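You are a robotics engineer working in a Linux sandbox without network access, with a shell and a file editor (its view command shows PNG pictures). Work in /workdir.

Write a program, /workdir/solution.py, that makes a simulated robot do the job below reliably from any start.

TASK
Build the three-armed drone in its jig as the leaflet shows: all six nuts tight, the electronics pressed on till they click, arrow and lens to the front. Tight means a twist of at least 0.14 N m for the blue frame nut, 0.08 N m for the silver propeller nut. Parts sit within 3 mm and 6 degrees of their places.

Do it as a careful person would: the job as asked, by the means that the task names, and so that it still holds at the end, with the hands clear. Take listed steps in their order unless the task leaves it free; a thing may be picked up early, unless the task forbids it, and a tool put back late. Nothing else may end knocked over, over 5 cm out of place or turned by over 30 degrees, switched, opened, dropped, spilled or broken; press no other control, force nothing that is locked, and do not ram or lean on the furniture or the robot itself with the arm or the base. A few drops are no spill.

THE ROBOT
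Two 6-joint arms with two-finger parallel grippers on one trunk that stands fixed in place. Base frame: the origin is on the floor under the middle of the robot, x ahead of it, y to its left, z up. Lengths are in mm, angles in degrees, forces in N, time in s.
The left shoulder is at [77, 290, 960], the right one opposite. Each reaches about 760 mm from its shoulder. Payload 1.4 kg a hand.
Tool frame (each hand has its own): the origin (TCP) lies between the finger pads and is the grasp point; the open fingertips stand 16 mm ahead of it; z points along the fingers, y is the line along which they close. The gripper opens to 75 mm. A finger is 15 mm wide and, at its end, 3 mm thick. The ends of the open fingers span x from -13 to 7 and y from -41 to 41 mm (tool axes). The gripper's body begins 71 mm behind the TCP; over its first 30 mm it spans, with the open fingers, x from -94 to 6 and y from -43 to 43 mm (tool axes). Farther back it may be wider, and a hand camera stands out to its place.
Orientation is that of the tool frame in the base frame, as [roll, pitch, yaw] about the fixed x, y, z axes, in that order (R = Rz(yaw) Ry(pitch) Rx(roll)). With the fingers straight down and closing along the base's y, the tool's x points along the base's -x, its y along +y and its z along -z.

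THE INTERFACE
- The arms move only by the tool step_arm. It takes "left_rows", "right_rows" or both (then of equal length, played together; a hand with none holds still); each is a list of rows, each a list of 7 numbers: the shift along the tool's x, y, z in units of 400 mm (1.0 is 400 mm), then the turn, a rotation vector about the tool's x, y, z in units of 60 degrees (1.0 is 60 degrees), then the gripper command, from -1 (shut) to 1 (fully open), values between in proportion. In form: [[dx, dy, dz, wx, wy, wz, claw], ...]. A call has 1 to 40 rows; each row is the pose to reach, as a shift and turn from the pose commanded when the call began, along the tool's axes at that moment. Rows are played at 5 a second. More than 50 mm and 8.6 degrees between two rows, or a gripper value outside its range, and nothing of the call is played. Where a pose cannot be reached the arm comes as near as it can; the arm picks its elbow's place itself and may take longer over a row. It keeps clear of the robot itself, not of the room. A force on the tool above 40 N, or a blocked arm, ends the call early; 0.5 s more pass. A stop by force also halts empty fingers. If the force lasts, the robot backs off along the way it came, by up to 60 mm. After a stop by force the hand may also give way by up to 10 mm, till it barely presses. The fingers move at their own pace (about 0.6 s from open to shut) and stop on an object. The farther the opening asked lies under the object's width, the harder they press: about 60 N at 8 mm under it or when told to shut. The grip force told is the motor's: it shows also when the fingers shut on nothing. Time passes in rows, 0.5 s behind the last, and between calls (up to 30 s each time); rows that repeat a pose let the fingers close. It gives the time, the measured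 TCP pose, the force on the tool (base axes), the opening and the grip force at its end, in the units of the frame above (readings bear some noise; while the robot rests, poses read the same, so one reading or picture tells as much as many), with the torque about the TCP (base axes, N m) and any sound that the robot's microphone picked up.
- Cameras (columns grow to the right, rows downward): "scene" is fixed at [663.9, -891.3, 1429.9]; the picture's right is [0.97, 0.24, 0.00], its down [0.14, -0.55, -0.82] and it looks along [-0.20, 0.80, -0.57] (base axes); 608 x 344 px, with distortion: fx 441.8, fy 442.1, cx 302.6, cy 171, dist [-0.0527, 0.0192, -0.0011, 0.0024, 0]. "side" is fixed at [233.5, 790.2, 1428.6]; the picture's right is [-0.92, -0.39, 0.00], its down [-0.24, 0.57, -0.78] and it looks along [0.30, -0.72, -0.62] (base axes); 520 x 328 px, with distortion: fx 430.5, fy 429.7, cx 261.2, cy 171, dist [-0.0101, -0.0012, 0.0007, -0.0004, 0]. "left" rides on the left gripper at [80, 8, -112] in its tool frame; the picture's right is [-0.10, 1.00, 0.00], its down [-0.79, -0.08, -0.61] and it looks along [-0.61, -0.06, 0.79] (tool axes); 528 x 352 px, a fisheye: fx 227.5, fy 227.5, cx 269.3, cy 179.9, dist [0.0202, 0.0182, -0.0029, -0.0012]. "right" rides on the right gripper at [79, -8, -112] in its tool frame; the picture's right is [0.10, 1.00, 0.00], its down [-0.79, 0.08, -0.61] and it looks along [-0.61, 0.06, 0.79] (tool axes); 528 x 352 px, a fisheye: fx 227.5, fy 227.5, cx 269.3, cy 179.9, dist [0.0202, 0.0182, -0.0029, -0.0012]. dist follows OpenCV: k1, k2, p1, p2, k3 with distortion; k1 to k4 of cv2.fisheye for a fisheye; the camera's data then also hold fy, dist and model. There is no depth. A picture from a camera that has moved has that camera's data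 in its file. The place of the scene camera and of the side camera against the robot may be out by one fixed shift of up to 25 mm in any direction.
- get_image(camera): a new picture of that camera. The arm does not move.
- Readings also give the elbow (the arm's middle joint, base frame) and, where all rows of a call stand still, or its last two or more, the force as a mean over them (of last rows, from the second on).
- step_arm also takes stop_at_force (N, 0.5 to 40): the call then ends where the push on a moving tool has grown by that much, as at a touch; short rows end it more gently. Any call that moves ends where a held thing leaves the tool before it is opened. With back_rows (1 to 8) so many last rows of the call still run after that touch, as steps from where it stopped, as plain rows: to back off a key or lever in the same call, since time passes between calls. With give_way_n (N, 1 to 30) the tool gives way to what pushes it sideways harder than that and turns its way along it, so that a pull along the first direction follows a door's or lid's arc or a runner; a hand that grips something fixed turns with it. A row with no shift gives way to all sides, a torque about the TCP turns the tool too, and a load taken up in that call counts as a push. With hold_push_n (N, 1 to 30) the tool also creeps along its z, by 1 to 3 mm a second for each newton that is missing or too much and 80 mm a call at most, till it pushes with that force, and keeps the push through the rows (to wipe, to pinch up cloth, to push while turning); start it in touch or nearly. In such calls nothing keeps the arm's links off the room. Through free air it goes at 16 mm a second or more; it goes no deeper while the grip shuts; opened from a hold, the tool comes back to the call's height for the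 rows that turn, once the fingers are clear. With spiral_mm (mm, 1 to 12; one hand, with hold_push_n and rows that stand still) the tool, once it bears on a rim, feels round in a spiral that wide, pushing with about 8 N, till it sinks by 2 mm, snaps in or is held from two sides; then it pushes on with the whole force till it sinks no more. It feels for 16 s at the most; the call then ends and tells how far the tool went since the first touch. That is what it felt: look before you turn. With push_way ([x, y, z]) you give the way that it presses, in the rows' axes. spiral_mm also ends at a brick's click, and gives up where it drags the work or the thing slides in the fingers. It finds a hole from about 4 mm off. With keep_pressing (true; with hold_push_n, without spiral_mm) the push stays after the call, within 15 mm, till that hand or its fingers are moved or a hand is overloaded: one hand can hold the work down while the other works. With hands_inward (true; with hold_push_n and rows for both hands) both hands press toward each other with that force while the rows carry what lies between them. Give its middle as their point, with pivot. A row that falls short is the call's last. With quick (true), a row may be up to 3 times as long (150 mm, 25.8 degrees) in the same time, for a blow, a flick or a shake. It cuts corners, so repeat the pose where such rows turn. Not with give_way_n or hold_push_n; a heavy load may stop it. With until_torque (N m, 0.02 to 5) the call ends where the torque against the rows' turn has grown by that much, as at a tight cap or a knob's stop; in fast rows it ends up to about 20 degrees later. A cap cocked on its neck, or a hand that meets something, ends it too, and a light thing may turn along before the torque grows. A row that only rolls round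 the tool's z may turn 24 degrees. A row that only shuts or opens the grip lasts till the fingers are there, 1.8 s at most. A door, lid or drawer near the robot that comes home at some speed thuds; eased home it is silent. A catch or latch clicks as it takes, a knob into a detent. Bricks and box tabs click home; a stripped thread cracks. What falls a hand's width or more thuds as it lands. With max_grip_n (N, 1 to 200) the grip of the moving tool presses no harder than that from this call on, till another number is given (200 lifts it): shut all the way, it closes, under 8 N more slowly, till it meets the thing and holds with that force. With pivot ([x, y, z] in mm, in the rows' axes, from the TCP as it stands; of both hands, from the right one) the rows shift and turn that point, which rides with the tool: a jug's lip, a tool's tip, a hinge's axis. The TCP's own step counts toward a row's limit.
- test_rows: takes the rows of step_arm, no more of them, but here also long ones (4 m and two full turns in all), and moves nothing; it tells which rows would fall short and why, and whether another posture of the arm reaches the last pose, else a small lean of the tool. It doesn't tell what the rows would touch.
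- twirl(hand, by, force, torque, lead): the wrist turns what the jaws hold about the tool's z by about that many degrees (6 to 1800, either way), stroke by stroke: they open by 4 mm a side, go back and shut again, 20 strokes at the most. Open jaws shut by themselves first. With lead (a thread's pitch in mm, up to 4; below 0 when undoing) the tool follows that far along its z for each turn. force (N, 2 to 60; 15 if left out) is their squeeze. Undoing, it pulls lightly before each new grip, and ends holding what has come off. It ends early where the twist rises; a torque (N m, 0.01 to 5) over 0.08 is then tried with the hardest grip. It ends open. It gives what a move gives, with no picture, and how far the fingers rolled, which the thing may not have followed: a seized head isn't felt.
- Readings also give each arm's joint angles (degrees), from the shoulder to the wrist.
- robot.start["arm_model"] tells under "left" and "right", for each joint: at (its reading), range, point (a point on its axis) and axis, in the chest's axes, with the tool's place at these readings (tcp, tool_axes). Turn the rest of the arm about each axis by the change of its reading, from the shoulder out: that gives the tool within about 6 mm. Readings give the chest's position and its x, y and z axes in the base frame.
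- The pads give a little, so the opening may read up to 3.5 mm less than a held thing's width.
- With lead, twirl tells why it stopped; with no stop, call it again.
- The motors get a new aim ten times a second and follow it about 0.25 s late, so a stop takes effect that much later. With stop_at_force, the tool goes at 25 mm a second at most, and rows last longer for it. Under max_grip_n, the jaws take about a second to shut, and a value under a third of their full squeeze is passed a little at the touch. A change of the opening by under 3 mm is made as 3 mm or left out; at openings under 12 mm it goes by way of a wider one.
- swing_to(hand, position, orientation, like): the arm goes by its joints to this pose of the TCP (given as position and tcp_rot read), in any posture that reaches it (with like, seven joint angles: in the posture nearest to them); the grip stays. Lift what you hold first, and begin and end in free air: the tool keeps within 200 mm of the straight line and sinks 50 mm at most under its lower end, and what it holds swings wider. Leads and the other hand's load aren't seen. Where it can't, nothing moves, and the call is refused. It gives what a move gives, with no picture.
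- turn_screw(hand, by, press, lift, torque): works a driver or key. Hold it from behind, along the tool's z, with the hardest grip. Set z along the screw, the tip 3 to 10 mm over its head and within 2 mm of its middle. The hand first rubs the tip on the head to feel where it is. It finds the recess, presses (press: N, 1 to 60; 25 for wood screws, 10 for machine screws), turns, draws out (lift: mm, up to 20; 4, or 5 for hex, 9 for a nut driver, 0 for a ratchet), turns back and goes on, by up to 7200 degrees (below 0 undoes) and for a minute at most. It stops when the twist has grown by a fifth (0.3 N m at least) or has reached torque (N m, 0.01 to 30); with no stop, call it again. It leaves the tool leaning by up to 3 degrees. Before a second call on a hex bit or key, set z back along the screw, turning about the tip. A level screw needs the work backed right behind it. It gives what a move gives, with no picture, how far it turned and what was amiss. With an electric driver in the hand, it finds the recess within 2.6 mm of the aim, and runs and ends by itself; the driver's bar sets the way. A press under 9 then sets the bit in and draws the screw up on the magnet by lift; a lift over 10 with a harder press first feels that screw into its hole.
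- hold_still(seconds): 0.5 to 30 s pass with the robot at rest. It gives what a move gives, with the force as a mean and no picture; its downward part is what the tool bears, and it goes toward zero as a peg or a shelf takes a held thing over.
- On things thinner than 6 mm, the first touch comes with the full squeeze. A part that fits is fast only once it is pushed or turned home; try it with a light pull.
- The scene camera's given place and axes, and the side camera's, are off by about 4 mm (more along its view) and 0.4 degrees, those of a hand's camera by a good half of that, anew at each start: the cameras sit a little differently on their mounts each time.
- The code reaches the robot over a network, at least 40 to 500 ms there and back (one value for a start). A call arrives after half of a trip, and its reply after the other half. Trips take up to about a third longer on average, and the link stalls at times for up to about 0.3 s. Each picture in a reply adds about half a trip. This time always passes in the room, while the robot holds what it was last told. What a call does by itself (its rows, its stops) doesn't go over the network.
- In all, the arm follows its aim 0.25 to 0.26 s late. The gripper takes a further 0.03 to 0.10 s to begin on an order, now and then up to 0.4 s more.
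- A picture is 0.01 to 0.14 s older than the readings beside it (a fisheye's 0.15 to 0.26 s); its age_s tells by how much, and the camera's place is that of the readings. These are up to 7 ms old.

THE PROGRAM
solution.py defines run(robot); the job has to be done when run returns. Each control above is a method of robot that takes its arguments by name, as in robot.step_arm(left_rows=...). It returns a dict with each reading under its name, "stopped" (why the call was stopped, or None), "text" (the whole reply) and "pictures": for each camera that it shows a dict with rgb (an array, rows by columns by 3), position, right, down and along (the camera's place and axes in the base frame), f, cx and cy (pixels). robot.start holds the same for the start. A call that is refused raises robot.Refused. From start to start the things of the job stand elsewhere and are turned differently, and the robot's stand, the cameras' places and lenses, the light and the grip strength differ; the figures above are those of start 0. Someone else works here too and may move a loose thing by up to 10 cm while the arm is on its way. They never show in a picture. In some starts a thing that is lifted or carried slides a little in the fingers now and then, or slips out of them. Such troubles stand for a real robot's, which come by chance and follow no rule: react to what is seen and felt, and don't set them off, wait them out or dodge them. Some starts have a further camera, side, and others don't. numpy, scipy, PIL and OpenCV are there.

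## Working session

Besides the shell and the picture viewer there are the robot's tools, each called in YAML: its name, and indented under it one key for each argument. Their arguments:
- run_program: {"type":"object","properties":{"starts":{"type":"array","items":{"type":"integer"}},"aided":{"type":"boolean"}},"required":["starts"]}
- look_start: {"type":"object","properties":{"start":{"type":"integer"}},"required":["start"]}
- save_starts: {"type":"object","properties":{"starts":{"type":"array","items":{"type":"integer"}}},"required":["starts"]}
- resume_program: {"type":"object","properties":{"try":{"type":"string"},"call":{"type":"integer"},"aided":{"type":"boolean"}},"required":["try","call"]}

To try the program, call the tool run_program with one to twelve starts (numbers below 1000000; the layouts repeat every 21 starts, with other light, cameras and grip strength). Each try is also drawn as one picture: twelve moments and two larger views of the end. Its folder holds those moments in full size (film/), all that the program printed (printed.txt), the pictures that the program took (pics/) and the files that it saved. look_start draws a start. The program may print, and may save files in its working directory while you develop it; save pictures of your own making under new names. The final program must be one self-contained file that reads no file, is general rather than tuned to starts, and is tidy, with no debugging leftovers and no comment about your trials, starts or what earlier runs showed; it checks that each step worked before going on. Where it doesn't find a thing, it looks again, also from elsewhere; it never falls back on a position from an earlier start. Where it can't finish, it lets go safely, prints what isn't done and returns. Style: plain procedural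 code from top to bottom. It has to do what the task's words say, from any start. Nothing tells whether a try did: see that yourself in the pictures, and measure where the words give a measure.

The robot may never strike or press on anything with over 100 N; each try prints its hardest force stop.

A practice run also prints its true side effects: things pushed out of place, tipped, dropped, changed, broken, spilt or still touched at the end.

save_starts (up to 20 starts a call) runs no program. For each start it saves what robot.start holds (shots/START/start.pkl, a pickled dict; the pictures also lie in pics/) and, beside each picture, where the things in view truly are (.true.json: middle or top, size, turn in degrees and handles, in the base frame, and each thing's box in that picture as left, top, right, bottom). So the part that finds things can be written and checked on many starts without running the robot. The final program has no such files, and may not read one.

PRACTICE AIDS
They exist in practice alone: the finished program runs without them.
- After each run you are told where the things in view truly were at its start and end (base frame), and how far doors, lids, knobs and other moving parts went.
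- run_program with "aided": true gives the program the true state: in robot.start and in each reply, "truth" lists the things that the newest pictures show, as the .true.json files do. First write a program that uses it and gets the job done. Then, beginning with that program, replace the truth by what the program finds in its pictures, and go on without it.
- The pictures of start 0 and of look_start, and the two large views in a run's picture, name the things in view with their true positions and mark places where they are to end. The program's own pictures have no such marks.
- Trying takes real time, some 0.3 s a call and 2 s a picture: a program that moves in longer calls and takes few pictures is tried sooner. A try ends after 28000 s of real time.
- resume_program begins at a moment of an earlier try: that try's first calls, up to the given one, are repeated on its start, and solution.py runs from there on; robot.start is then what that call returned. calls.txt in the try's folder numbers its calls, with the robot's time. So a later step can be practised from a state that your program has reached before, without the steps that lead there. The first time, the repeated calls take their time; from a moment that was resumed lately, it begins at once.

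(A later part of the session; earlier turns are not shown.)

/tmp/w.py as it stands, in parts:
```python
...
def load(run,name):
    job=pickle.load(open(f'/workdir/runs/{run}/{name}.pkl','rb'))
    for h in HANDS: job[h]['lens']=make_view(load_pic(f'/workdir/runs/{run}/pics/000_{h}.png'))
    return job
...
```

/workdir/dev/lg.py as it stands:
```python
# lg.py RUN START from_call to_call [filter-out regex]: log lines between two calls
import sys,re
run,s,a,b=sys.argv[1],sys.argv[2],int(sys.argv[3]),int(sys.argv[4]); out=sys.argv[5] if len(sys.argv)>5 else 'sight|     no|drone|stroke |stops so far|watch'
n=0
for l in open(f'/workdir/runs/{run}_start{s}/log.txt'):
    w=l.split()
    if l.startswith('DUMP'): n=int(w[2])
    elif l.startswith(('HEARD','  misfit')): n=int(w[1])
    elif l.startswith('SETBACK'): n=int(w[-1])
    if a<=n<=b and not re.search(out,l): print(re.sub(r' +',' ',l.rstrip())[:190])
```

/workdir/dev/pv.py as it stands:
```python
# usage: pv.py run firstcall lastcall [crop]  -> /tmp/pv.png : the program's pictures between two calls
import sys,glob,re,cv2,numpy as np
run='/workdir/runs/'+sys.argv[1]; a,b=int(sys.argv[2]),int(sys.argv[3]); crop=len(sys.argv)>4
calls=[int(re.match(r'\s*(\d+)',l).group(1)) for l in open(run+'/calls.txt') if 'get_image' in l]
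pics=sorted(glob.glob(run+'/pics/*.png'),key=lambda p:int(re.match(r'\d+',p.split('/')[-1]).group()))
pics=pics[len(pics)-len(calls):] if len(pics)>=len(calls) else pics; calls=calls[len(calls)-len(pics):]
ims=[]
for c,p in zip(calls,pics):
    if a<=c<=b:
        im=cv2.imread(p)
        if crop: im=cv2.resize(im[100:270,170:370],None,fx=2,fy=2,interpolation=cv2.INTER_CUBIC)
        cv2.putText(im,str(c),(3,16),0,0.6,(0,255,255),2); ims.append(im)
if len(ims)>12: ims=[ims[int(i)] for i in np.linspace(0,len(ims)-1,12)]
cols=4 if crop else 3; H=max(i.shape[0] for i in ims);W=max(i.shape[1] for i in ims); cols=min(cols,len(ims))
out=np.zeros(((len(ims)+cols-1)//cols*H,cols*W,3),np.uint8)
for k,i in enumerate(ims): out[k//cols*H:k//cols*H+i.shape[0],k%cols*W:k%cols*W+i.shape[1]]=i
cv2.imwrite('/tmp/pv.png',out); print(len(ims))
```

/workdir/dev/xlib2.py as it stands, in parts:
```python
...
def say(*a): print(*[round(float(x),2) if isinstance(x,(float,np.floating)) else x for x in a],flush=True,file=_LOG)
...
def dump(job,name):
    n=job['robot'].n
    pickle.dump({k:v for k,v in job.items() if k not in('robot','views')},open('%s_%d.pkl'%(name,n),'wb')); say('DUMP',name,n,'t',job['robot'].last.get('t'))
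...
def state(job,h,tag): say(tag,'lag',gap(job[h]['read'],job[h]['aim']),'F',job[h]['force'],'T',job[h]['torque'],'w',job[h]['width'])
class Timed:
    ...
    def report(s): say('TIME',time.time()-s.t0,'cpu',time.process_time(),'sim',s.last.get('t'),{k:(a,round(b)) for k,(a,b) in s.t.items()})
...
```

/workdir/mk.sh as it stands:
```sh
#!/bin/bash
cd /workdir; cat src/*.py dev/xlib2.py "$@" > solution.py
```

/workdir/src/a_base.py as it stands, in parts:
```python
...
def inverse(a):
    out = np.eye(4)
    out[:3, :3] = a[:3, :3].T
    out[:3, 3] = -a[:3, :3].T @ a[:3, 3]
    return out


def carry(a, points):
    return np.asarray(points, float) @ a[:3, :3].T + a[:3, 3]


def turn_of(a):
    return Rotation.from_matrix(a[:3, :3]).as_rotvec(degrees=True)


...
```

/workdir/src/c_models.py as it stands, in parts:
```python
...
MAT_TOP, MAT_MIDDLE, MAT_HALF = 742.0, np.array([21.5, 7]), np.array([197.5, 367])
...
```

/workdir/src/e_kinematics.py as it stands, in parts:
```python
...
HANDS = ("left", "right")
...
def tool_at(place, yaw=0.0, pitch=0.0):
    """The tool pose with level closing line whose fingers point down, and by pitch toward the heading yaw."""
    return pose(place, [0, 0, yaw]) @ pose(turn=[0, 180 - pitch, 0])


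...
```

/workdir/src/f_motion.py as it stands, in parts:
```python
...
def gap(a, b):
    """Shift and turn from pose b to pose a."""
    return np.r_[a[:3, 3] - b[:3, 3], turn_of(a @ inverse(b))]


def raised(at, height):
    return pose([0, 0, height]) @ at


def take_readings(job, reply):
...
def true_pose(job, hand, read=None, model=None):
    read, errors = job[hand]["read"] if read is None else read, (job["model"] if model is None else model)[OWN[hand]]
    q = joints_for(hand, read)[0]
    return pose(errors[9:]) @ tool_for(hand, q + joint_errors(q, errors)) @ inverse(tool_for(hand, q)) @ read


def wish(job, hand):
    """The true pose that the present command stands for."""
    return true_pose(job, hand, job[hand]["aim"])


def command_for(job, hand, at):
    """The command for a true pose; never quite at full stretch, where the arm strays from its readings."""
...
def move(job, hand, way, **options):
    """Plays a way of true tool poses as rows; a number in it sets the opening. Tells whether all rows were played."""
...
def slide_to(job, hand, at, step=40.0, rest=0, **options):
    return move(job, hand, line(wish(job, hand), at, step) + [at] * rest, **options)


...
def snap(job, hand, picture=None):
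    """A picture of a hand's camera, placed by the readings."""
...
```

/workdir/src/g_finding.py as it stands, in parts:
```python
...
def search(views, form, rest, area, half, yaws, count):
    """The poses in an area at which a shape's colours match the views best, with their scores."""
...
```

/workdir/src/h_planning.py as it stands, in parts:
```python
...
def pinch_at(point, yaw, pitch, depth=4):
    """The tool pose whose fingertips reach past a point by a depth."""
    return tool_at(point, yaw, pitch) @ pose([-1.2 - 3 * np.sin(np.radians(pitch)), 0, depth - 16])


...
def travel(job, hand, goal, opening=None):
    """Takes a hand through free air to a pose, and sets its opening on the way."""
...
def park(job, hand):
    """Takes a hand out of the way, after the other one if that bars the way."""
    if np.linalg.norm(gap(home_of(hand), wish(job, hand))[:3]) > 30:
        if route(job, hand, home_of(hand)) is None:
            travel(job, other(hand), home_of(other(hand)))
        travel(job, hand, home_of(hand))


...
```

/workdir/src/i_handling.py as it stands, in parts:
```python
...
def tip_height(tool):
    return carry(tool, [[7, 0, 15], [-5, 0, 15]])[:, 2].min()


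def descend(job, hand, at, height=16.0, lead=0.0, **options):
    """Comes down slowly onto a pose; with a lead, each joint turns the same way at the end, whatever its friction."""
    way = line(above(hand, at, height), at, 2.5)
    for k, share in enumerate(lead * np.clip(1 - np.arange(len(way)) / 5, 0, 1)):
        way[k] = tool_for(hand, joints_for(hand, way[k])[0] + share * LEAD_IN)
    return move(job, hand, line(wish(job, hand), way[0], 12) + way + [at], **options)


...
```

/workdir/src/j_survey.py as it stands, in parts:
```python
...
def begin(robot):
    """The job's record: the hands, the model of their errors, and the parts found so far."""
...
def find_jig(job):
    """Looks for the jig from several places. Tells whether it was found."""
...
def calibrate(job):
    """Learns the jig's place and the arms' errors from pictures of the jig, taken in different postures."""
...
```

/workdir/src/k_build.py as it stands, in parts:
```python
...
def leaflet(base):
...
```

View /tmp/pv.png

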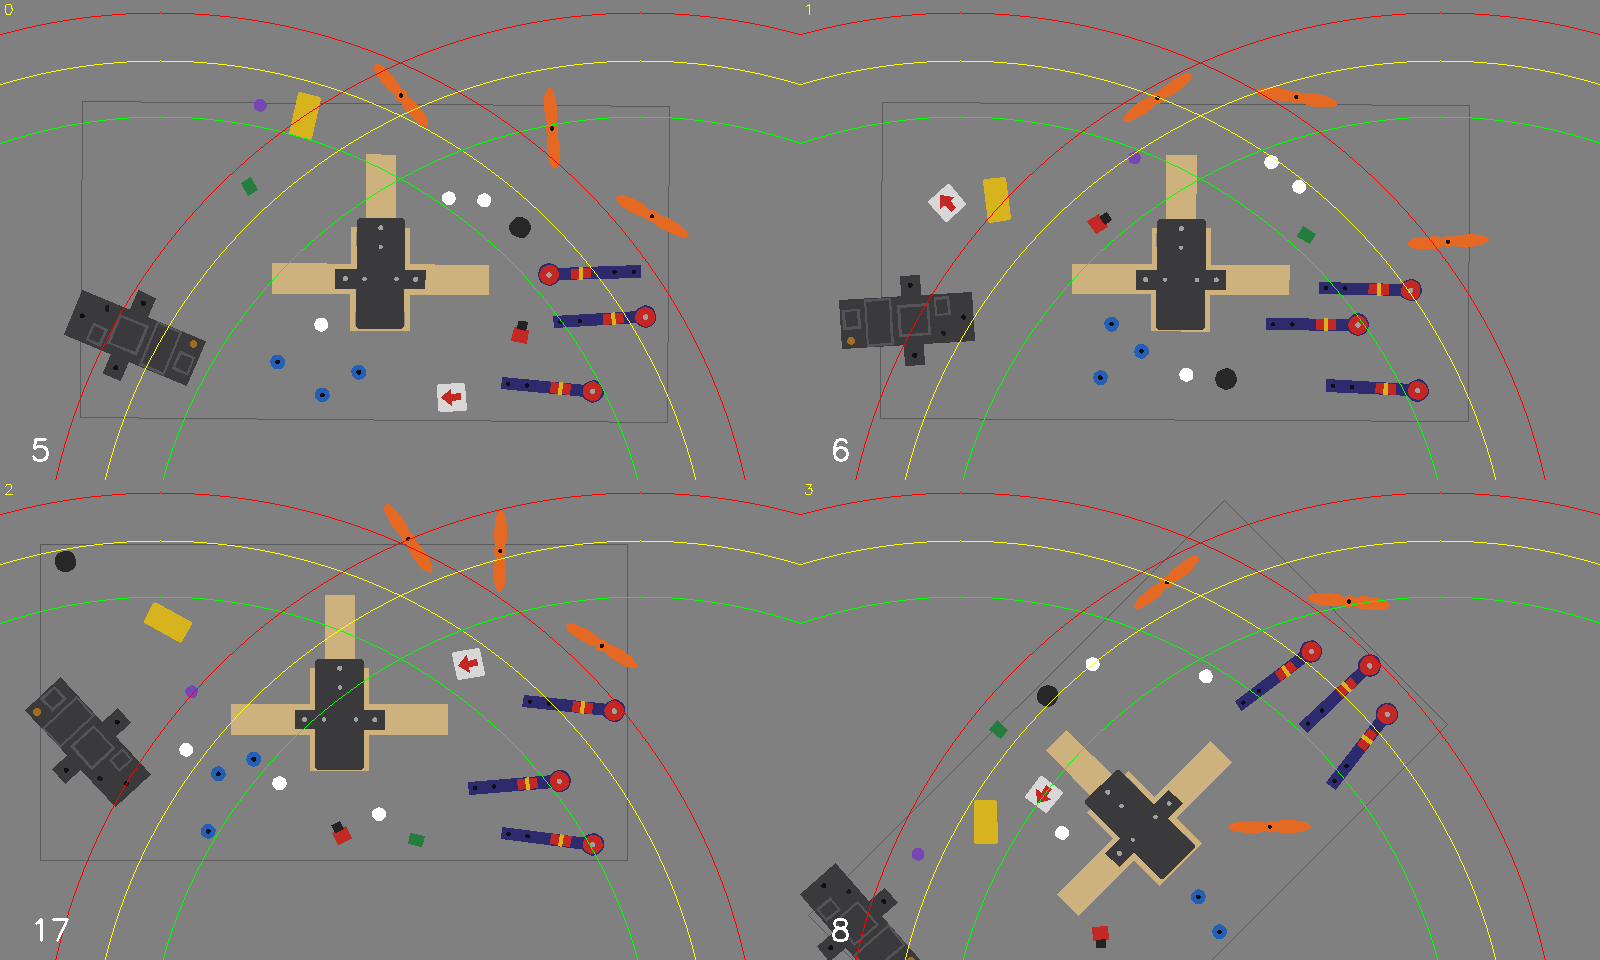

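```bash
cd /workdir && python3 dev/lg.py 039 5 0 210 'sight|     no|drone|stroke |stops so far|watch|jig|found' | sed -n '/HARD propeller [-0-9]/,$p' | head -52; for s in 6 17 18; do python3 dev/lg.py 039 $s 0 260 'sight|     no|drone|stroke |stops so far|watch|jig|found' | grep "HARD\|COMB"; done
```

```text
HARD propeller -inf -29.05 [698.5 -23.47]
COMB propeller right [ 27.83 -15.94 0.53] 48.0
 comb down [-0.55 -1.47 -1.69 -0.22 0.03 0.12] [-2.54 0.25 0.05 1.19 1.76 -0.29]
 combed [ 0.24 4.44 -0.63 0.53 -0.59 0.3 ] [ 3.1 1.1 -0.7]
HARD propeller nut -inf 0.27 [662.7 47.68]
PLAN propeller nut left -1.4 False (0, 315, 50, 5.5) [415.7 99.97]
take propeller nut left (0, 315, 50, 5.5) 0.91 [-0.3 -0.48 -0.12 -0.31 0.32 -0.29] [662.4 47.2 742.03]
 TRUTH silver propeller nut [184.78 25.83 8. ] [16.0, 16.0, 19.0] -80.57 {'tilt': 0, 'foot_top_z': [742.0, 761.0]}
 miss [ 0.9 0.68 -0.86] 0.82 None 1.49
 miss [-1.65 0.97 1.13] 0.7 0.04 1.95
 width 14.4 [ 0.31 -0.56 -2.13 0.16 0.3 0.07]
 held [-0.05 0.14 -0.02 -0. -0.09 0.02] 0.91
 put down [ 3.8 -2.05 1.07 -0.47 -0.93 -0.1 ] [-2.7 0.2 5.5]
HARD propeller -30.79 -13.36 [696.5 -21.47]
PLAN propeller right -19.22 False (4, 0, 50, 2.5) [336.86 180.71]
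take propeller right (4, 0, 50, 2.5) 0.95 [-1.78 -0.56 0.56 -0.01 0.64 0.07] [694.72 -22.03 743.37]
 TRUTH orange propeller [221.28 -40.9 3. ] [101.0, 14.0, 8.0] -160.57 {'tilt': 6, 'foot_top_z': [736.0, 755.0]}
 miss [-1.47 0.99 -2.62] 0.85 None 8.36
 miss [1.61 1.17 0.69] 0.86 None 7.93
 width 0.0 [-1.84 0.6 0.83 -0.12 0.12 -0.67]
 put down [-0.47 -0.04 4.03 0.58 0.8 0.12] [-1.3 -3.3 3.9]
HARD propeller -20.27 -14.18 [699.61 -14.49]
PLAN propeller right -19.82 False (4, 0, 50, 2.5) [336.86 180.71]
take propeller right (4, 0, 50, 2.5) 0.95 [-1.72 -1.71 0.75 0.07 0.48 -0.94] [697.89 -16.2 742.07]
 TRUTH orange propeller [222.24 -35.89 3. ] [101.0, 14.0, 8.0] -153.57 {'tilt': 6, 'foot_top_z': [736.0, 755.0]}
 miss [-0.67 -1.78 -1.05] 0.9 None 6.55
 miss [ 1.27 -0.18 -0.4 ] 0.87 None 6.73
 width 0.0 [-0.48 -0.73 1.02 0.54 0.23 -0.05]
 put down [ 0.05 -0.97 2.79 0.36 0.39 -0.09] [-0.7 -2.8 3.7]
HARD propeller -20.34 -14.18 [700.1 -13.88]
PLAN propeller right -19.81 False (4, 0, 50, 2.5) [336.86 180.71]
take propeller right (4, 0, 50, 2.5) 0.95 [-2.95 -2.01 1.51 -0.16 0.79 -0.81] [697.15 -15.89 742.8 ]
 TRUTH orange propeller [223.23 -34.89 3. ] [101.0, 14.0, 8.0] -156.57 {'tilt': 6, 'foot_top_z': [736.0, 755.0]}
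 miss [-0.81 -1.91 -2.63] 0.9 None 7.52
 miss [ 1.34 -0.6 -0.62] 0.92 None 7.36
 width 0.0 [-0.28 -1.08 1.13 0.06 0.2 0.18]
 put down [-0.7 -0.92 2.52 0.29 0.85 0.11] [ 0. -2.4 3.4]
DUMP seat0 207 t 435.9
PLAN arm right -1.66 True (1, 0, 48, 7.5) [476.6 68.48]
take arm right (1, 0, 48, 7.5) 0.66 [ 0.76 -2.63 1.36 0.68 0.65 0.42] [ 485.46 -271.04 743.89]
 TRUTH motor arm [ 9.91 -260.48 21. ] [128.0, 27.0, 44.0] 93.43 {'tilt': 0, 'foot_top_z': [742.0, 786.0]}
 miss [ 0.47 2.98 -0.05] 0.55 None 0.31
 miss [-1.02 0.53 1.76] 0.52 2.35 -0.68
 width 12.6 [-1.69 1. -0.75 -0.66 -0.42 0.24]
 held [-0.05 -0.14 -0.15 0.09 0.41 -0.02] 0.77
HARD propeller nut -inf 2.2 [523.79 -69.61]
HARD propeller -48.46 -48.46 [ 708.86 -124.7 ]
COMB propeller right [-27.71 -16. -0.21] 48.0
HARD propeller -inf -inf [748.63 -10.54]
COMB propeller right [-41.38 -15.02 0.03] 54.0
HARD propeller nut -inf 0.52 [587.93 -15.76]
HARD propeller nut -inf -3.57 [645.37 10.21]
HARD propeller nut -inf 3.4 [511.46 -88.47]
HARD propeller -inf -inf [751.42 -11.27]
COMB propeller right [-41.45 -15.04 -0.3 ] 54.0
HARD propeller -inf -inf [751.21 -10.88]
HARD propeller -inf -inf [803.36 246.77]
COMB propeller left [ 41.29 -15.06 3.68] 54.0
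HARD propeller nut -inf 5.4 [473.61 436.07]
HARD propeller nut -inf 2.2 [565.34 452.46]
HARD propeller -34.49 -39.47 [797.28 246.85]
HARD camera -9.17 5.4 [348.52 233.63]
```

```bash
cd /workdir && python3 dev/sm.py 039 9 13 | grep "^ 10@\|^ 11@\|^ 15@" | cut -c1-700; a=$(ls runs/039_start9 | grep seat10_ | tr -dc '0-9' | cut -c3-); python3 dev/lg.py 039 9 $a $((a+110)) 'sight|     no|drone|stroke |stops so far|watch|depth|press |  miss' | cut -c1-150 | head -48
```

```text
 10@581 t1145: receiver L-2................ [!receiver does not go onto its seat 665] receiver L-2~............... [!receiver does not go onto its seat 753] receiver L-2...~.pppppppp <blocked 799>p. ck0.42 TOPpppppp <blocked 819>p TOPpppppp <blocked 833>p TOP <blocked 844>pppppppppp TOPpppppppppp TOPpppppppppp
 11@893 t1775: antenna L4.....ppppp <snap 931>p ck0.76
 15@1041 t2065: prop L-8(stage) prop R-5~..... ck0.73
 10@635 t1294: receiver L-3...pppp <snap 665>p ck0.7
 11@670 t1359: antenna L1.......pppp <snap 714>p ck0.71 ck0.81
 15@830 t1640: prop R-6~... [!drone does not look as it should 856] prop R-6~... [!drone does not look as it should 889] prop R-6.... ck0.78
DUMP seat10 581 t 1145.4
PLAN receiver left -2.12 True (0, 0, 31, 2.5) [513.13 -10.93]
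take receiver left (0, 0, 31, 2.5) 0.95 [-0.08 0.76 0.22 -0.75 0.3 4.8 ] [426.08 153.69 742.26]
 TRUTH motor arm [ 0.67 75.16 52. ] [128.0, 27.0, 44.0] 89.02 {'tilt': 0, 'foot_top_z': [773.0, 817.0]}
 width 16.9 [-2.44 1.02 0.1 -1.64 1.88 1.24]
 held [-0.07 0.06 -0.05 -0.03 0. 0.05] 0.87
DUMP held10 597 t 1176.3
 corner [np.float64(5.0), np.float64(0.7), np.float64(5.0), np.float64(5.0)] [ 1. 1. -0.]
 held [ 0.25 0.01 -0.3 -0.24 0.59 0.2 ] 0.79
 misfit 602 [ -9.15 8.87 -24.94 1.94 0.59 0.11] F [ 2.6 -0.6 -0.3] lag [ 8.41 -9.57 19.86] at [45.19 3.69 71.31]
 held [-0.87 -0.26 0.97 -0.12 0.26 -0. ] 0.74
 misfit 605 [-1.2 0.52 -8.59 0.12 -0.01 -0.07] F [-1.6 -0.1 -0.4] lag [ 8.72 -9.96 18.6 ] at [37.34 12.05 54.84]
 held [ 0.83 0.62 -1.03 -0.11 0.88 0.08] 0.85
 misfit 610 [-8.11 -5.08 -4.31 0.54 -1.57 -1.81] F [ 1.8 -0.6 -0.9] lag [ 6.44 -8.92 9.71] at [45.93 19.23 48.58]
 corner [np.float64(5.0), np.float64(2.9), np.float64(5.0), np.float64(5.0)] [-0.99 1.01 0. ]
 held [ 0.17 -0.05 -0.23 -0.15 0.83 0.26] 0.88
 misfit 615 [ -9.87 11.37 -26.53 2.58 0.56 0.76] F [0.2 0.1 0.1] lag [ 8.35 -9.95 20.44] at [49.11 1.39 72.71]
 held [-0.73 -0.28 1.05 -0.1 -0.36 0.1 ] 0.79
 misfit 618 [-1.06 1.4 -7.59 -0.17 0.26 -0.02] F [ 0.2 -0.2 0.2] lag [ 9.4 -9.84 19.52] at [40.22 11.53 53.81]
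 held [ 0.87 0.22 -1.23 -0.06 0.26 0.09] 0.78
 misfit 621 [ 0.95 -1.96 -7.59 -0.6 -0.14 -0.04] F [-0.1 0.1 0.3] lag [ 8.52 -9.74 18.28] at [38.09 14.85 53.93]
 held [-0.25 0.21 0.27 0.07 -0.25 -0.07] 0.97
 misfit 626 [ 6. 0.16 -3.97 -0.39 -3.14 0.25] F [ 1.5 -0.5 0.7] lag [ 13. -12.58 26.34] at [31.36 14.5 48.25]
 corner [np.float64(5.0), np.float64(3.5), np.float64(5.0), np.float64(5.0)] [-1. -1. 0.01]
 held [ 0.36 -0.54 -0.41 0.07 0.49 -0.25] 0.89
 misfit 631 [ -8.29 11.07 -26.16 2.81 0.58 0.07] F [ 0.3 0.4 -0.5] lag [ 7.95 -9.87 20.5 ] at [47.26 5.2 72.38]
 held [ 0.23 0.06 -0.26 0.03 0.26 0.05] 0.79
 misfit 634 [-1.28 0.23 -8.37 0.04 -0.07 0.16] F [0.2 0.5 0.2] lag [ 9.33 -10.99 20.06] at [40.03 15.96 54.73]
 held [-1.62 -0.08 2.12 0.11 -0.43 -0.16] 0.89
 misfit 639 [10.95 27.24 -4.36 4.78 -3.46 2.56] F [ 0.1 0.2 -0.6] lag [ 8.17 -12.83 20.01] at [ 26.45 -12.71 48.62]
 corner [np.float64(5.0), np.float64(3.9), np.float64(5.0), np.float64(5.0)] [ 1. 1. -0.01]
 held [ 0.95 0.04 -1.33 0.03 -0.29 -0.06] 0.88
 misfit 644 [ -7.81 8.75 -26.77 2.51 1.12 -0.24] F [ 0.3 0. -0.3] lag [ 9.07 -8.62 20.5 ] at [43.65 3.89 73.31]
 held [ 0.08 0.49 -0.01 -0.11 -0.08 0.06] 0.85
 misfit 647 [ 0.49 0.63 -8.41 -0.04 0.28 0.07] F [0.2 0.2 0.1] lag [ 8.91 -10.5 19.49] at [35.42 11.96 54.86]
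 held [-0.19 0.04 -0.08 -0.07 -0.42 -0.04] 0.85
 misfit 652 [-8.63 -3.77 -4.44 0.39 0.3 -1.46] F [ 1.2 -1. -0.4] lag [ 7.38 -9.36 10.85] at [46.13 17.96 48.66]
 corner [np.float64(5.0), np.float64(3.1), np.float64(5.0), np.float64(5.0)] [-0.99 1.01 0. ]
 held [ 0.33 -0.13 -0.2 -0.12 0.54 0.07] 0.83
 misfit 657 [ -9.04 11.64 -26.04 2.34 0.59 0.56] F [0.3 0.6 0. ] lag [ 8.25 -10.18 20.25] at [48.05 1.11 72.23]
 held [ 0.25 -0.34 -0.35 0.12 -0.02 0.12] 0.82
 misfit 660 [-0.36 0.42 -7.96 0.22 0.2 0.3 ] F [-1.4 0.5 1. ] lag [ 9.41 -9.65 18.72] at [39.25 12.53 54.17]
 held [-0.13 -0.49 0.03 0.09 -0.2 -0.2 ] 0.84
 misfit 665 [ 6.08 -0.37 -4.28 -0.44 -3.05 -0.09] F [-1.2 0.6 -0.1] lag [ 12.27 -12.06 25.65] at [31.23 15.07 48.46]
SETBACK the receiver does not go onto its seat 665
 put down [ 11.13 -12.96 0.72 -2.8 -1.12 -0.19] [-0.4 0.3 1.9]
 found receiver 0.96 0.84 [448.7 128.14 741.99] 155.65 0.34
PLAN receiver left -2.12 True (0, 180, 31, 2.5) [512.86 -10.82]
```

```bash
cd /workdir && python3 - <<'EOF'
import re,numpy as np
np.set_printoptions(suppress=True,precision=0,linewidth=220)
for s in (0,1,4,9,13,14,6):
    out={'left':[],'right':[]}; h=None; first=False
    for l in open(f'runs/039_start{s}/log.txt'):
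        if l.startswith('PLAN'): h='left' if ' left ' in l else 'right'; first=True
        elif l.startswith('  misfit') and first:
            v=np.array(re.search(r'lag \[(.*?)\]',l)[1].split(),float); out[h].append('%d,%d,%d'%tuple(v.round())); first=False
        elif l.startswith('HEARD') and 'commanded pose is now' in l:
            g='left' if 'left hand' in l else 'right'
            if not out[g] or out[g][-1]!='S': out[g].append('S')
    C=open(f'runs/039_start{s}/calls.txt').read()
    print(s,'swing_to ok',C.count('swing_to'),'stops',open(f'runs/039_start{s}/log.txt').read().count('commanded pose is now'))
    for h in out: print('   ',h[0],' '.join(out[h]))
EOF
```

```text
0 swing_to ok 16 stops 12
    l 1,0,3 0,1,1 0,2,4 S 2,1,4 1,2,1 S 1,0,3 1,1,5 0,1,3 3,1,4 2,2,8 -1,2,4 0,2,6 S 3,0,5 S
    r -1,1,3 -1,1,1 S -1,1,4 -1,1,2 S 0,0,3 -2,1,1 0,1,5 S
1 swing_to ok 16 stops 15
    l -1,3,0 0,1,2 1,0,3 S 1,2,3 5,3,-2 4,1,-1 S 1,0,3 1,0,4 2,0,3 0,-1,5 1,1,6 1,2,7 1,2,7 0,2,6 S 3,2,1 S
    r -2,1,2 0,2,3 S 0,3,4 S 0,2,4 -1,2,4 3,-1,3 S
4 swing_to ok 17 stops 15
    l 0,2,1 1,1,4 -2,1,0 -3,-2,0 -2,1,1 -1,1,-3 S
    r -2,0,0 -1,0,3 -3,2,2 S 0,1,4 S -1,2,4 0,1,2 0,1,5 S 0,1,3 -1,1,0 1,0,2 0,1,4 0,-2,0 0,-3,1 0,1,3
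9 swing_to ok 26 stops 15
    l 0,2,2 0,2,2 1,2,3 S 4,3,-2 5,3,-1 5,3,-1 8,-10,20 9,-9,22 2,1,5 S 2,0,9 1,2,6 S 2,2,2
    r -1,1,3 0,1,3 2,0,2 S 0,2,5 S -1,1,5 0,1,3 0,1,4 0,1,4 4,-1,2 0,1,4 0,2,4 S
13 swing_to ok 13 stops 13
    l -1,2,2 4,5,-1 S 1,1,6 2,0,5 2,1,3 S 1,2,3 S
    r -2,1,1 0,0,2 -1,2,2 -1,2,2 S -1,1,3 S 0,1,3 S -2,1,5 -2,1,4 0,1,6 -1,3,9 0,3,8 0,2,8 0,3,8 0,2,5 S -1,1,4 -1,2,5 0,0,4 S
14 swing_to ok 30 stops 30
    l 0,1,4 -1,2,3 0,1,2 1,1,4 S 6,4,2 S -1,1,2 2,1,4 2,1,4 2,1,3 1,1,5 0,0,3 S
    r -1,1,1 0,0,2 S 0,0,2 -2,1,3 0,2,2 0,2,5 -1,1,3 1,-1,-1 S
6 swing_to ok 14 stops 13
    l 0,1,2 -1,3,1 -1,1,1 0,2,3 S 1,1,4 5,3,1 S -1,1,3 0,0,3 1,1,3 1,1,6 1,1,4 S
    r -1,1,3 S -1,1,4 -1,2,2 -2,1,3 -1,2,5 -1,2,3 -1,-3,1 S 0,2,6 -1,1,4 0,2,4
```

```bash
cd /workdir && python3 dev/lg.py 039 9 500 600 'sight|     no|drone|stroke |depth|press |  miss|held|TRUTH' | cut -c1-250 | grep -v "\['stops so far: [0-9]*'\]" | head -30; grep -h HEARD runs/039_start*/log.txt | grep -v "heard\|torque grew\|\['stops so far: [0-9]*'\]$" | sed -E 's/^HEARD [0-9]+ [0-9.]+ //; s/[0-9]+(\.[0-9]+)?/N/g' | cut -c1-260 | sort | uniq -c | sort -rn | head -12
```

```text
DUMP seat8 500 t 987.0
PLAN controller left -5.37 True (0, 0, 31, 2.5) [477.25 -25.37]
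take controller left (0, 0, 31, 2.5) 0.92 [-0.67 -0.27 -0.29 -0.14 0.53 -0.37] [602.63 50.98 741.48]
 width 32.9 [-0.32 -0.62 -0.57 0.32 -0.12 -0.07]
 corner [np.float64(5.0), np.float64(5.0), np.float64(5.0), np.float64(5.0)] [1.01 0.99 0. ]
 watch [ 557.79 -173.76 826.79] [-1.14 -1.18 1.74 -0.23 0.32 -0.26]
 misfit 519 [-5.33 -5.31 -5.25 -0.75 0.42 -0.84] F [ 1. -0.6 0.3] lag [ 5.47 3.32 -0.74] at [ 5.69 3.3 51.82]
 misfit 522 [ 0.48 0.07 -8.8 -0.18 -0.43 -0. ] F [ 0.1 0.3 -0.9] lag [ 5.27 3.16 -0.41] at [-0.04 -2.15 55.43]
 misfit 527 [-0.02 -0.42 0.42 -0.19 -0.42 -0.31] F [-1.6 -1.4 6.6] lag [ 9.82 -11.21 18.92] at [ 2.32 0.39 44.07]
HEARD 531 1049.7 ['heard: snap']
 unloaded [ 0.1 -0.59 -0.48 0.09 0.1 0.05] [-2.4 0.5 1.7]
CHECK controller 0.95 [ 0.15 0.1 -0.06 -0.04 0.1 0.7 ]
DUMP seat9 536 t 1056.1
PLAN camera left 0.96 True (0, 0, 28, 5.5) [399.6 -18.66]
take camera left (0, 0, 28, 5.5) 0.89 [-0.5 -0.16 0.02 -0.01 -0.18 -1.61] [535.89 79.78 742.04]
 width 18.0 [ 0.57 -0.31 0.3 0.57 0.23 0.26]
 corner [np.float64(5.0), np.float64(5.0), np.float64(5.0), np.float64(5.0)] [ 1.01 0.99 -0. ]
 watch [ 405.07 -166.82 806.04] [-1.94 -0.2 1.53 0.19 0.08 0.24]
 misfit 555 [-6.15 -4.3 -4.29 -0.31 0.4 -0.5 ] F [-0.6 0.5 0.2] lag [ 4.55 2.92 -0.58] at [-71.22 8.98 51.03]
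 misfit 558 [ 0.56 0.54 -8.52 0.23 0.47 -0. ] F [ 0.3 -0.4 0.2] lag [ 4.58 2.6 -0.79] at [-77.97 4.2 55.1 ]
 slid [ 0.36 0.13 -0.78 0.14 2.14 0.07] 0.66
 misfit 563 [ 0.3 -0.15 0.35 0.4 -3.51 0.29] F [-0.9 0.7 5.3] lag [ 7.46 -10.62 13.29] at [-76.03 6.67 44.23]
 hold 2 59.87 13.16
HEARD 567 1124.2 ['stops so far: 1', 'stopped in row 7 (right hand): the arm was blocked; the commanded pose is now the measured one']
 holding lag [ 0. -0.1 -0.3 -0.04 -0.05 -0.07] F [-1.6 -0.8 -0.9] T [ 0.01 0. -0.01] w 21.6
HEARD 574 1134.8 ['heard: snap', 'stops so far: 1']
 unloaded [ 0.21 -0.63 -1.17 -0.48 1.12 -0.17] [-0.5 0.4 -1. ]
CHECK camera 0.75 [ 2.01 1.09 -1.41 -0.17 0.88 -0.29]
DUMP seat10 581 t 1145.4
PLAN receiver left -2.12 True (0, 0, 31, 2.5) [513.13 -10.93]
     14 ["left hand out of reach, approached as far as the arm can: row N (row N: the arm would meet the robot's body; short by N mm and N degrees)"]
      9 ['right hand out of reach, approached as far as the arm can: row N (row N: the arm would meet the other arm; short by N mm and N degrees)', 'stops so far: N']
      8 ["left hand out of reach, approached as far as the arm can: row N (row N: the arm would meet the robot's body; short by N mm and N degrees)", 'stops so far: N']
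      5 ['left hand out of reach, approached as far as the arm can: row N (row N: joint N at its end (N is at the shoulder); short by N mm and N degrees)', 'stops so far: N']
      3 ['stops so far: N', 'stopped in row N (right hand): the arm was blocked; the commanded pose is now the measured one']
      3 ['stops so far: N', 'stopped in row N (left hand): the arm was blocked (hand on something outside); the commanded pose is now the measured one']
      3 ['stops so far: N', "stopped in row N (left hand): the arm was blocked (arm near the robot's body); the commanded pose is now the measured one"]
      3 ["right hand out of reach, approached as far as the arm can: row N (row N: the arm would meet the robot's body; short by N mm and N degrees)"]
      2 ['the left forearm leant on something, up to N N']
      2 ['stopped in row N (left hand): the held thing left the tool; the commanded pose is now the measured one']
      2 ['right hand out of reach, approached as far as the arm can: row N (row N: joint N, N at its end (N is at the shoulder); short by N mm and N degrees)', 'stops so far: N']
      2 ['right hand out of reach, approached as far as the arm can: row N (row N: joint N at its end (N is at the shoulder); short by N mm and N degrees)', 'stops so far: N']
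```

```bash
cd /workdir && python3 dev/lg.py 039 13 840 925 '     no|drone|stroke |depth|press |  miss|TRUTH|stops so far: .*\]$' | cut -c1-200 | head -24;  python3 dev/pv.py 039_start13 846 857
```

```text
 width 12.8 [ 0.44 0.6 1.67 -0.78 0.23 0.34]
 slid [-1. -0.4 -1.33 -0.42 0.4 0.02] 0.7
 held [-1. -0.4 -1.33 -0.42 0.4 0.02] 0.7
DUMP held15 842 t 1662.5
 watch [604.9 100.79 947.07] [-0.22 0.73 1.41 0.12 -0.07 0.4 ]
 sight [0.59 0.79] [ 833. 1639.] [ 0.45 0.64 -0.72 -0.28 -0.07 0.32] [ 0.36 -0.66 1.75 -0.78 -0.37 -0.05]
 held [ 0.19 0.07 0.29 -0.56 -0.13 -0.06] 0.56
 misfit 847 [ -0.04 -4.36 -28.7 -0.67 0.59 -0. ] F [ 0. 0.9 -1. ] lag [-0.92 2.69 8.76] at [145.95 2.23 85.84]
 sight [0.56 0.78] [ 739. 1641.] [ 0.11 0.62 -0.05 -0.24 -0.09 0.36] [ 0.04 -0.67 1.18 -0.49 -0.23 -0.01]
 held [-0.03 -0.03 -0.14 0.62 0.34 0.22] 0.59
 misfit 850 [ -0.66 0.5 -24.16 0.33 -0.11 0. ] F [-0.9 0.6 0.2] lag [0.01 2.15 8.78] at [146.59 -2.7 81.2 ]
 sight [0.51 0.79] [1006. 1643.] [-0.18 0.23 0.19 -0.4 -0.31 0.34] [ 0.32 -0.41 1.06 -0.32 -0.1 -0.08]
 held [ 0.18 -0.1 -0.18 0.1 0.62 0.15] 0.54
 misfit 853 [ -0.14 -0.55 -16.33 0.25 -0.44 -0. ] F [ 0. -0.5 1. ] lag [0.44 2.9 9.94] at [146.12 -1.96 73.05]
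 sight [0.38 0.76] [1319. 1591.] [ 0.53 0.07 -0.16 -0.38 0.3 0. ] [-0.24 -0.23 0.96 -0.24 -0.13 -0.04]
 sight [0.41 0.75] [1338. 1586.] [-0.19 1.15 0.37 -0.59 -0.04 1.02] [-0.15 -1.1 2.56 0.16 -0.16 -0.09]
 put down [ 0.16 0.25 -0.87 -0.12 -0.33 -0.39] [-1.2 0.6 1.9]
 sight [0.] [0.] [0. 0. 0. 0. 0. 0.]
 found propeller 0.71 0.97 [ 700.56 -329.19 740.59] 27.22 5.2
PLAN propeller right -6.2 True (0, 0, 52, 2.5) [622.58 -78.54]
 sight [0.8] [233.] [ 0.17 0.22 0.55 0.39 0.16 -0.23]
take propeller right (0, 0, 52, 2.5) 0.91 [-1.41 -3.04 0.59 0.2 0.49 -0.27] [ 699.16 -332.23 741.18]
 width 12.6 [ 0.41 0.69 -1.11 -0.56 0.02 0.31]
 slid [-2.98 0.33 -2.17 0.24 3.6 0.01] 0.62
8
```

View /tmp/pv.png

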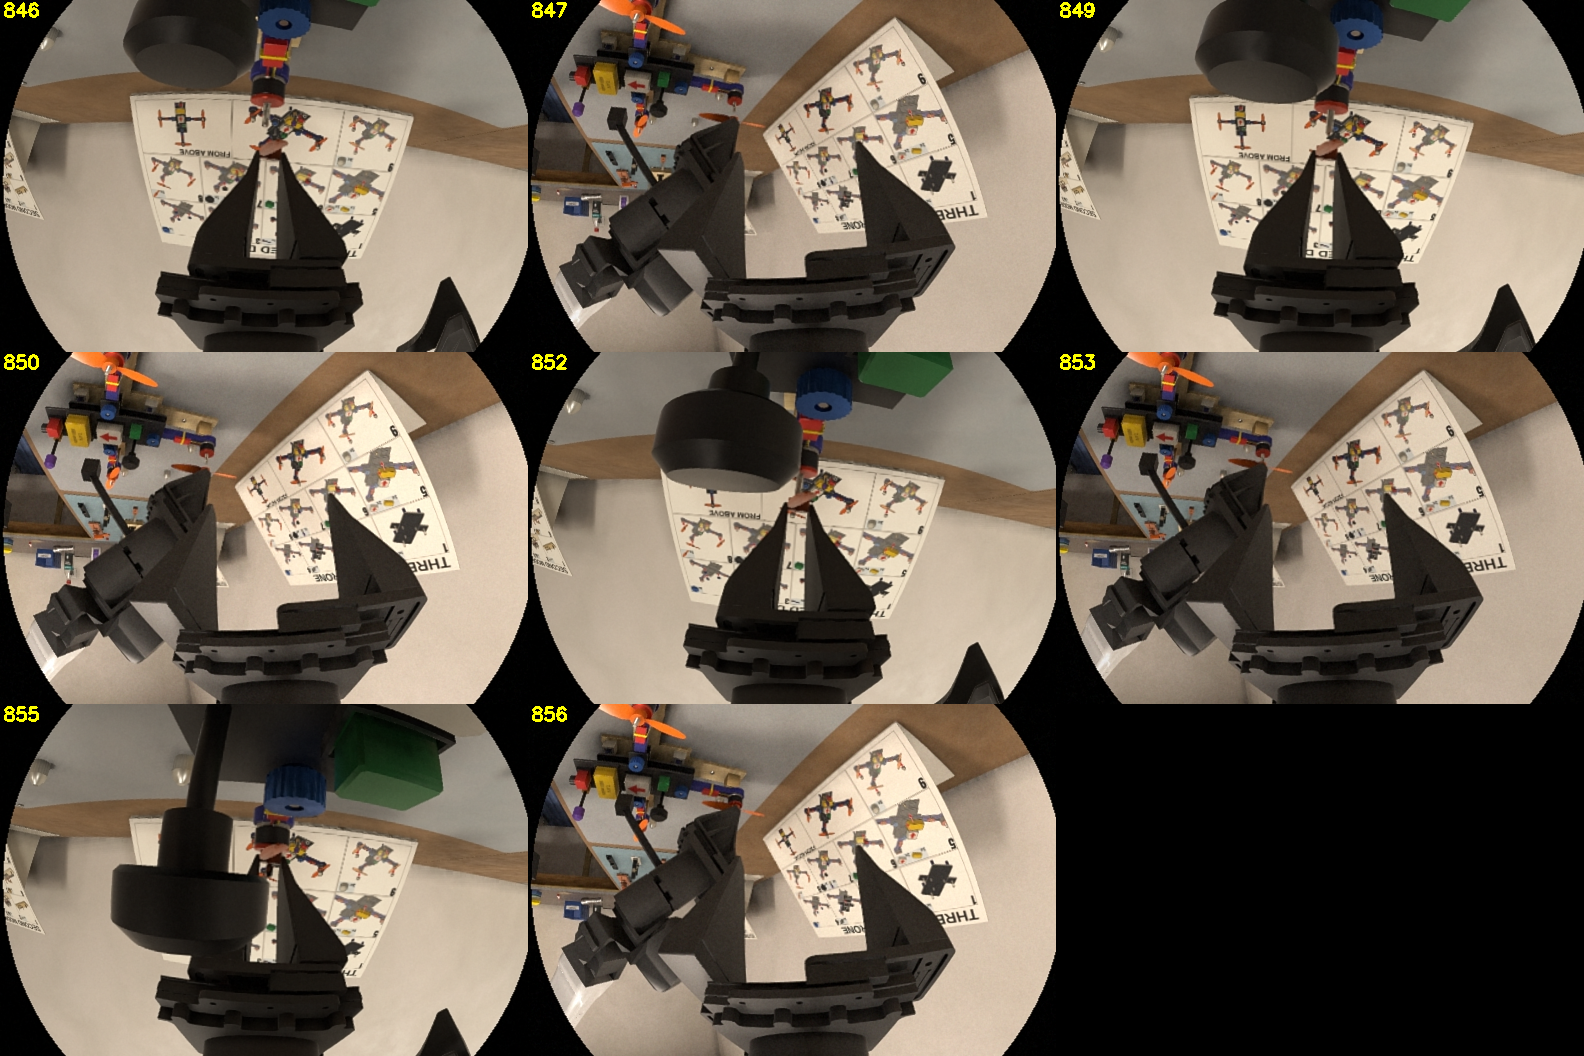

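```bash
cd /workdir && cat > dev/x41.py <<'EOF'
def swing(job,hand,at):
    try:
        r=job['robot'].swing_to(hand=hand,position=at[:3,3].tolist(),orientation=Rotation.from_matrix(at[:3,:3]).as_euler('xyz',degrees=True).tolist(),like=job['robot'].last[hand+'_joint angles']); take_readings(job,r); job[hand]['aim']=at
    except job['robot'].Refused as e: say('REFUSED',e)
def both(job,tag):
    for h in HANDS: state(job,h,tag+' '+h)
def nudge(job,h):
    a=wish(job,h); move(job,h,[raised(a,20),raised(a,10),raised(a,5),a,a])
def run(robot):
    robot=Timed(robot); job=begin(robot); both(job,'start')
    for h in HANDS: nudge(job,h)
    both(job,'nudged')
    for h in HANDS: swing(job,h,job[h]['aim']); nudge(job,h); both(job,'swung '+h)
    find_jig(job); views=calibrate(job); job.update(built=job["parts"][:1],seats=leaflet(job["parts"][0]))
    for h in HANDS: park(job,h)
    both(job,'parked')
    # left presses on the mat, right swings / stops
    spot=np.array([290,330,MAT_TOP]); at=pinch_at(spot,0,10,0)
    travel(job,'left',raised(at,40),0); descend(job,'left',raised(at,-25),40); both(job,'pressing')
    swing(job,'right',raised(job['right']['aim'],5)); move(job,'left',[0,0]); both(job,'after right swing')
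    slide_to(job,'left',raised(at,40)); both(job,'left up'); swing(job,'left',job['left']['aim']); descend(job,'left',raised(at,-25),40); both(job,'pressing')
    a=wish(job,'right'); r=robot.step_arm(right_rows=[[0,0,0,0,0,0.3*k,1] for k in range(1,4)]+[[0,0,0,0,0,0.3*k,1] for k in range(2,-1,-1)],until_torque=0.02); take_readings(job,r); say('stopped',r['stopped']); job['right']['aim']=job['right']['read']
    move(job,'left',[0,0]); both(job,'after right stop')
    swing(job,'left',job['left']['read']); both(job,'left stay in contact'); slide_to(job,'left',raised(at,60)); both(job,'left up'); swing(job,'left',job['left']['aim']);swing(job,'right',job['right']['aim'])
    # camera against the mat
    for pitch in (50,54,57,60,63):
        at=pinch_at(np.array([560,-60,MAT_TOP])*0+[640,420,MAT_TOP-2],12,pitch,0); at=raised(at,MAT_TOP-2-tip_height(at))
        travel(job,'left',raised(at,40),0); descend(job,'left',raised(at,-12),40); t=true_pose(job,'left'); say('PITCH',pitch,'tip',tip_height(t)-740,'cam',carry(t,[91,0,-112])[2]-740,gap(t,at),job['left']['force']); snap(job,'right')
    park(job,'left')
    out=[]
    for h,side in (('left',1),('right',-1)):
        for y in (0,100,200):
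            for z in (755,830,950):
                for yaw,pitch in ((0,0),(0,-20),(0,25),(-60,0),(60,0),(-100,0),(180,0),(90,25),(-60,25)):
                    if h=='right' and (y!=100 or z==830): continue
                    P=[command_for(job,h,tool_at([x,side*y,z],side*yaw,pitch)) for x in range(380,79,-10)]
                    rows=[np.r_[a[:3,3]/400,turn_of(a)/60,1].tolist() for a in (inverse(job[h]['aim'])@p for p in P)]
                    try: r=robot.r.test_rows(**{h+'_rows':rows})
                    except robot.Refused as e: r=dict(text='REF '+str(e))
                    out.append((h,y,z,yaw,pitch,P,r['text']))
    pickle.dump(out,open('probe.pkl','wb')); robot.report()
EOF
./mk.sh dev/x41.py
```

```text
(no output)
```

run_program:
  starts: [14]
  aided: true

```text
start 14: the program ran to its end; ended at 132 s after 157 calls; force stops 0; side effects: none; picture: runs/041_start14/film.png
truly, at the start (base frame, mm): motor arm middle [339.0, -146.0, 764.0], turned -107.0 degrees; orange propeller middle [431.0, -346.0, 746.0], turned 158.0 degrees; motor arm middle [404.0, -226.0, 764.0], turned -88.0 degrees; orange propeller middle [564.0, -170.0, 746.0], turned -166.0 degrees; motor arm middle [473.0, -204.0, 764.0], turned -93.0 degrees; orange propeller middle [680.0, 92.0, 746.0], turned 111.0 degrees; upper frame plate middle [515.0, 336.0, 765.0], turned -4.0 degrees; blue frame nut middle [342.0, 170.0, 748.0], turned -112.0 degrees; blue frame nut middle [390.0, 147.0, 748.0], turned 54.0 degrees; blue frame nut middle [356.0, -53.0, 748.0], turned -78.0 degrees; silver propeller nut middle [536.0, -105.0, 751.0], turned -73.0 degrees; silver propeller nut middle [647.0, -105.0, 751.0], turned -68.0 degrees; silver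 propeller nut middle [656.0, -63.0, 751.0], turned -77.0 degrees; flight controller middle [655.0, -194.0, 749.0], turned 117.0 degrees; flight battery middle [678.0, 224.0, 751.0], turned 105.0 degrees; nose camera middle [705.0, -63.0, 750.0], turned -37.0 degrees
truly, at the end (base frame, mm): motor arm middle [339.0, -146.0, 764.0], turned -107.0 degrees; orange propeller middle [431.0, -346.0, 746.0], turned 158.0 degrees; motor arm middle [404.0, -226.0, 764.0], turned -88.0 degrees; orange propeller middle [564.0, -170.0, 746.0], turned -166.0 degrees; motor arm middle [473.0, -204.0, 764.0], turned -93.0 degrees; orange propeller middle [680.0, 92.0, 746.0], turned 111.0 degrees; upper frame plate middle [524.0, 337.0, 760.0], turned -2.0 degrees; blue frame nut middle [342.0, 170.0, 748.0], turned -112.0 degrees; blue frame nut middle [390.0, 147.0, 748.0], turned 54.0 degrees; blue frame nut middle [356.0, -53.0, 748.0], turned -78.0 degrees; silver propeller nut middle [536.0, -105.0, 751.0], turned -73.0 degrees; silver propeller nut middle [647.0, -105.0, 751.0], turned -68.0 degrees; silver propeller nut middle [656.0, -63.0, 751.0], turned -77.0 degrees; flight controller middle [655.0, -194.0, 749.0], turned 117.0 degrees; flight battery middle [678.0, 224.0, 751.0], turned 105.0 degrees; nose camera middle [705.0, -63.0, 750.0], turned -37.0 degrees
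```

```bash
cd /workdir && grep -v "sight\|jig?" runs/041_start14/log.txt | sed 's/  */ /g; s/ T \[.*//' | cut -c1-200; python3 - <<'EOF'
import pickle
O=pickle.load(open('/workdir/runs/041_start14/probe.pkl','rb'))
for o in O[:2]: print(o[:5],o[6][:900])
EOF
```

```text
start left lag [0. 0. 0. 0. 0. 0.] F [-0.8 -0.3 0. ]
start right lag [0. 0. 0. 0. 0. 0.] F [-0.1 0.5 -0.1]
nudged left lag [-0.7 0. 1.2 0. 0.1 -0. ] F [0.7 0.1 1.3]
nudged right lag [-0.3 0.2 1.5 0. -0. -0. ] F [0. 0.8 0.2]
swung left left lag [-0.2 -0.3 0.5 0. 0.1 -0.1] F [ 0.3 -0.2 -0.1]
swung left right lag [-0.5 0. 1.1 0. 0.1 -0. ] F [-0.1 0.2 -0.5]
swung right left lag [-0.3 -0.3 0.5 0. 0.1 -0.1] F [-0.2 0.2 -0.1]
swung right right lag [-0.2 -0.1 0.9 0. -0. -0. ] F [0.6 0.2 0.8]
parked left lag [ 1.47 0.53 -0.19 0.11 0.11 -0.06] F [ 0.5 -0.3 0.5]
parked right lag [ 1.95 -0.41 0.62 -0.4 -0.07 0.13] F [0.9 0.4 0.6]
HEARD 29 62.9 ["left hand out of reach, approached as far as the arm can: row 9 (row 9: the arm would meet the robot's body; short by 4.0 mm and 0.0 degrees)"]
pressing left lag [0.2 0. 0.1 0. 0. 0. ] F [ 0.1 -0.4 0.8]
pressing right lag [ 1.85 -0.31 0.52 -0.4 -0.07 0.13] F [0.1 0.1 0.6]
after right swing left lag [0.2 0.1 0. 0. 0. 0. ] F [0.1 0.2 0.4]
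after right swing right lag [-0.85 0.39 -3.48 0.01 0.5 0.06] F [-0.2 0.2 -0.2]
left up left lag [-1.43 -0.87 -2.35 -0.06 0.19 -0.13] F [ 0.1 0.3 -2.4]
left up right lag [-0.85 0.29 -3.48 0.01 0.5 0.06] F [-0.3 0.4 -0.7]
HEARD 35 69.7 ["left hand out of reach, approached as far as the arm can: row 9 (row 9: the arm would meet the robot's body; short by 4.0 mm and 0.0 degrees)"]
pressing left lag [-0.8 -0.4 -0.2 0. 0.1 -0. ] F [ 0.1 -0.5 0.7]
pressing right lag [-0.75 0.19 -3.28 -0.03 0.41 0.06] F [-1.2 0.4 -0.4]
stopped None
after right stop left lag [-0.8 -0.3 -0.2 0. 0.1 -0. ] F [-0.7 0.4 -0.3]
after right stop right lag [-0.2 -0.5 0.1 0. 0. -0.1] F [0.2 0.8 0.2]
left stay in contact left lag [ 0. -0.1 0. 0. 0. 0. ] F [0.2 0.2 0.6]
left stay in contact right lag [-0.2 -0.5 0.1 0. 0. -0.1] F [-0.2 0.2 -0.7]
left up left lag [-2.22 -0.84 -1.24 -0.06 0.27 -0.03] F [-2.3 1.4 -0.5]
left up right lag [-0.2 -0.5 0.1 0. 0. -0.1] F [-0.8 -0.1 -0.5]
PITCH 50 tip -4.31 cam 12.43 [ 0.65 -0.68 -4.34 0.13 -0.18 -0.31] [-2.7 -0.6 2.9]
PITCH 54 tip 5.19 cam 8.5 [ 6.12 0.82 5.01 0.35 -1.23 -0.01] [-1.9 0.2 6.3]
PITCH 57 tip 3.45 cam 2.0 [ 1.35 0.02 3.44 0.08 -0.05 -0. ] [-4.5 -1.1 10.8]
PITCH 60 tip 8.96 cam 1.43 [-0.34 -0.54 9.07 -0.12 0.64 0.02] [-8.9 -2.1 18.1]
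PITCH 63 tip 15.85 cam 1.2 [ 1.3 0.01 16.02 -0.24 0.93 -0.07] [-11.8 -3.5 24.1]
TIME 122.31 cpu 5.69 sim 119.2 {'step_arm': (35, 65), 'swing_to': (9, 4), 'get_image': (14, 12)}
('left', 0, 755, 0, 0) left hand would fall short: row 22, 23, 24, 25, 26, 27, 28, 29, 30, 31 (row 22: the arm would meet the robot's body; short by 13.0 mm and 0.0 degrees; no clear posture reaches the last pose from here)
('left', 0, 755, 0, -20) left hand would fall short: row 23, 24, 25, 26, 27, 28, 29, 30, 31 (row 23: the arm would meet the robot's body; short by 8.0 mm and 0.0 degrees; no clear posture reaches the last pose from here)
```

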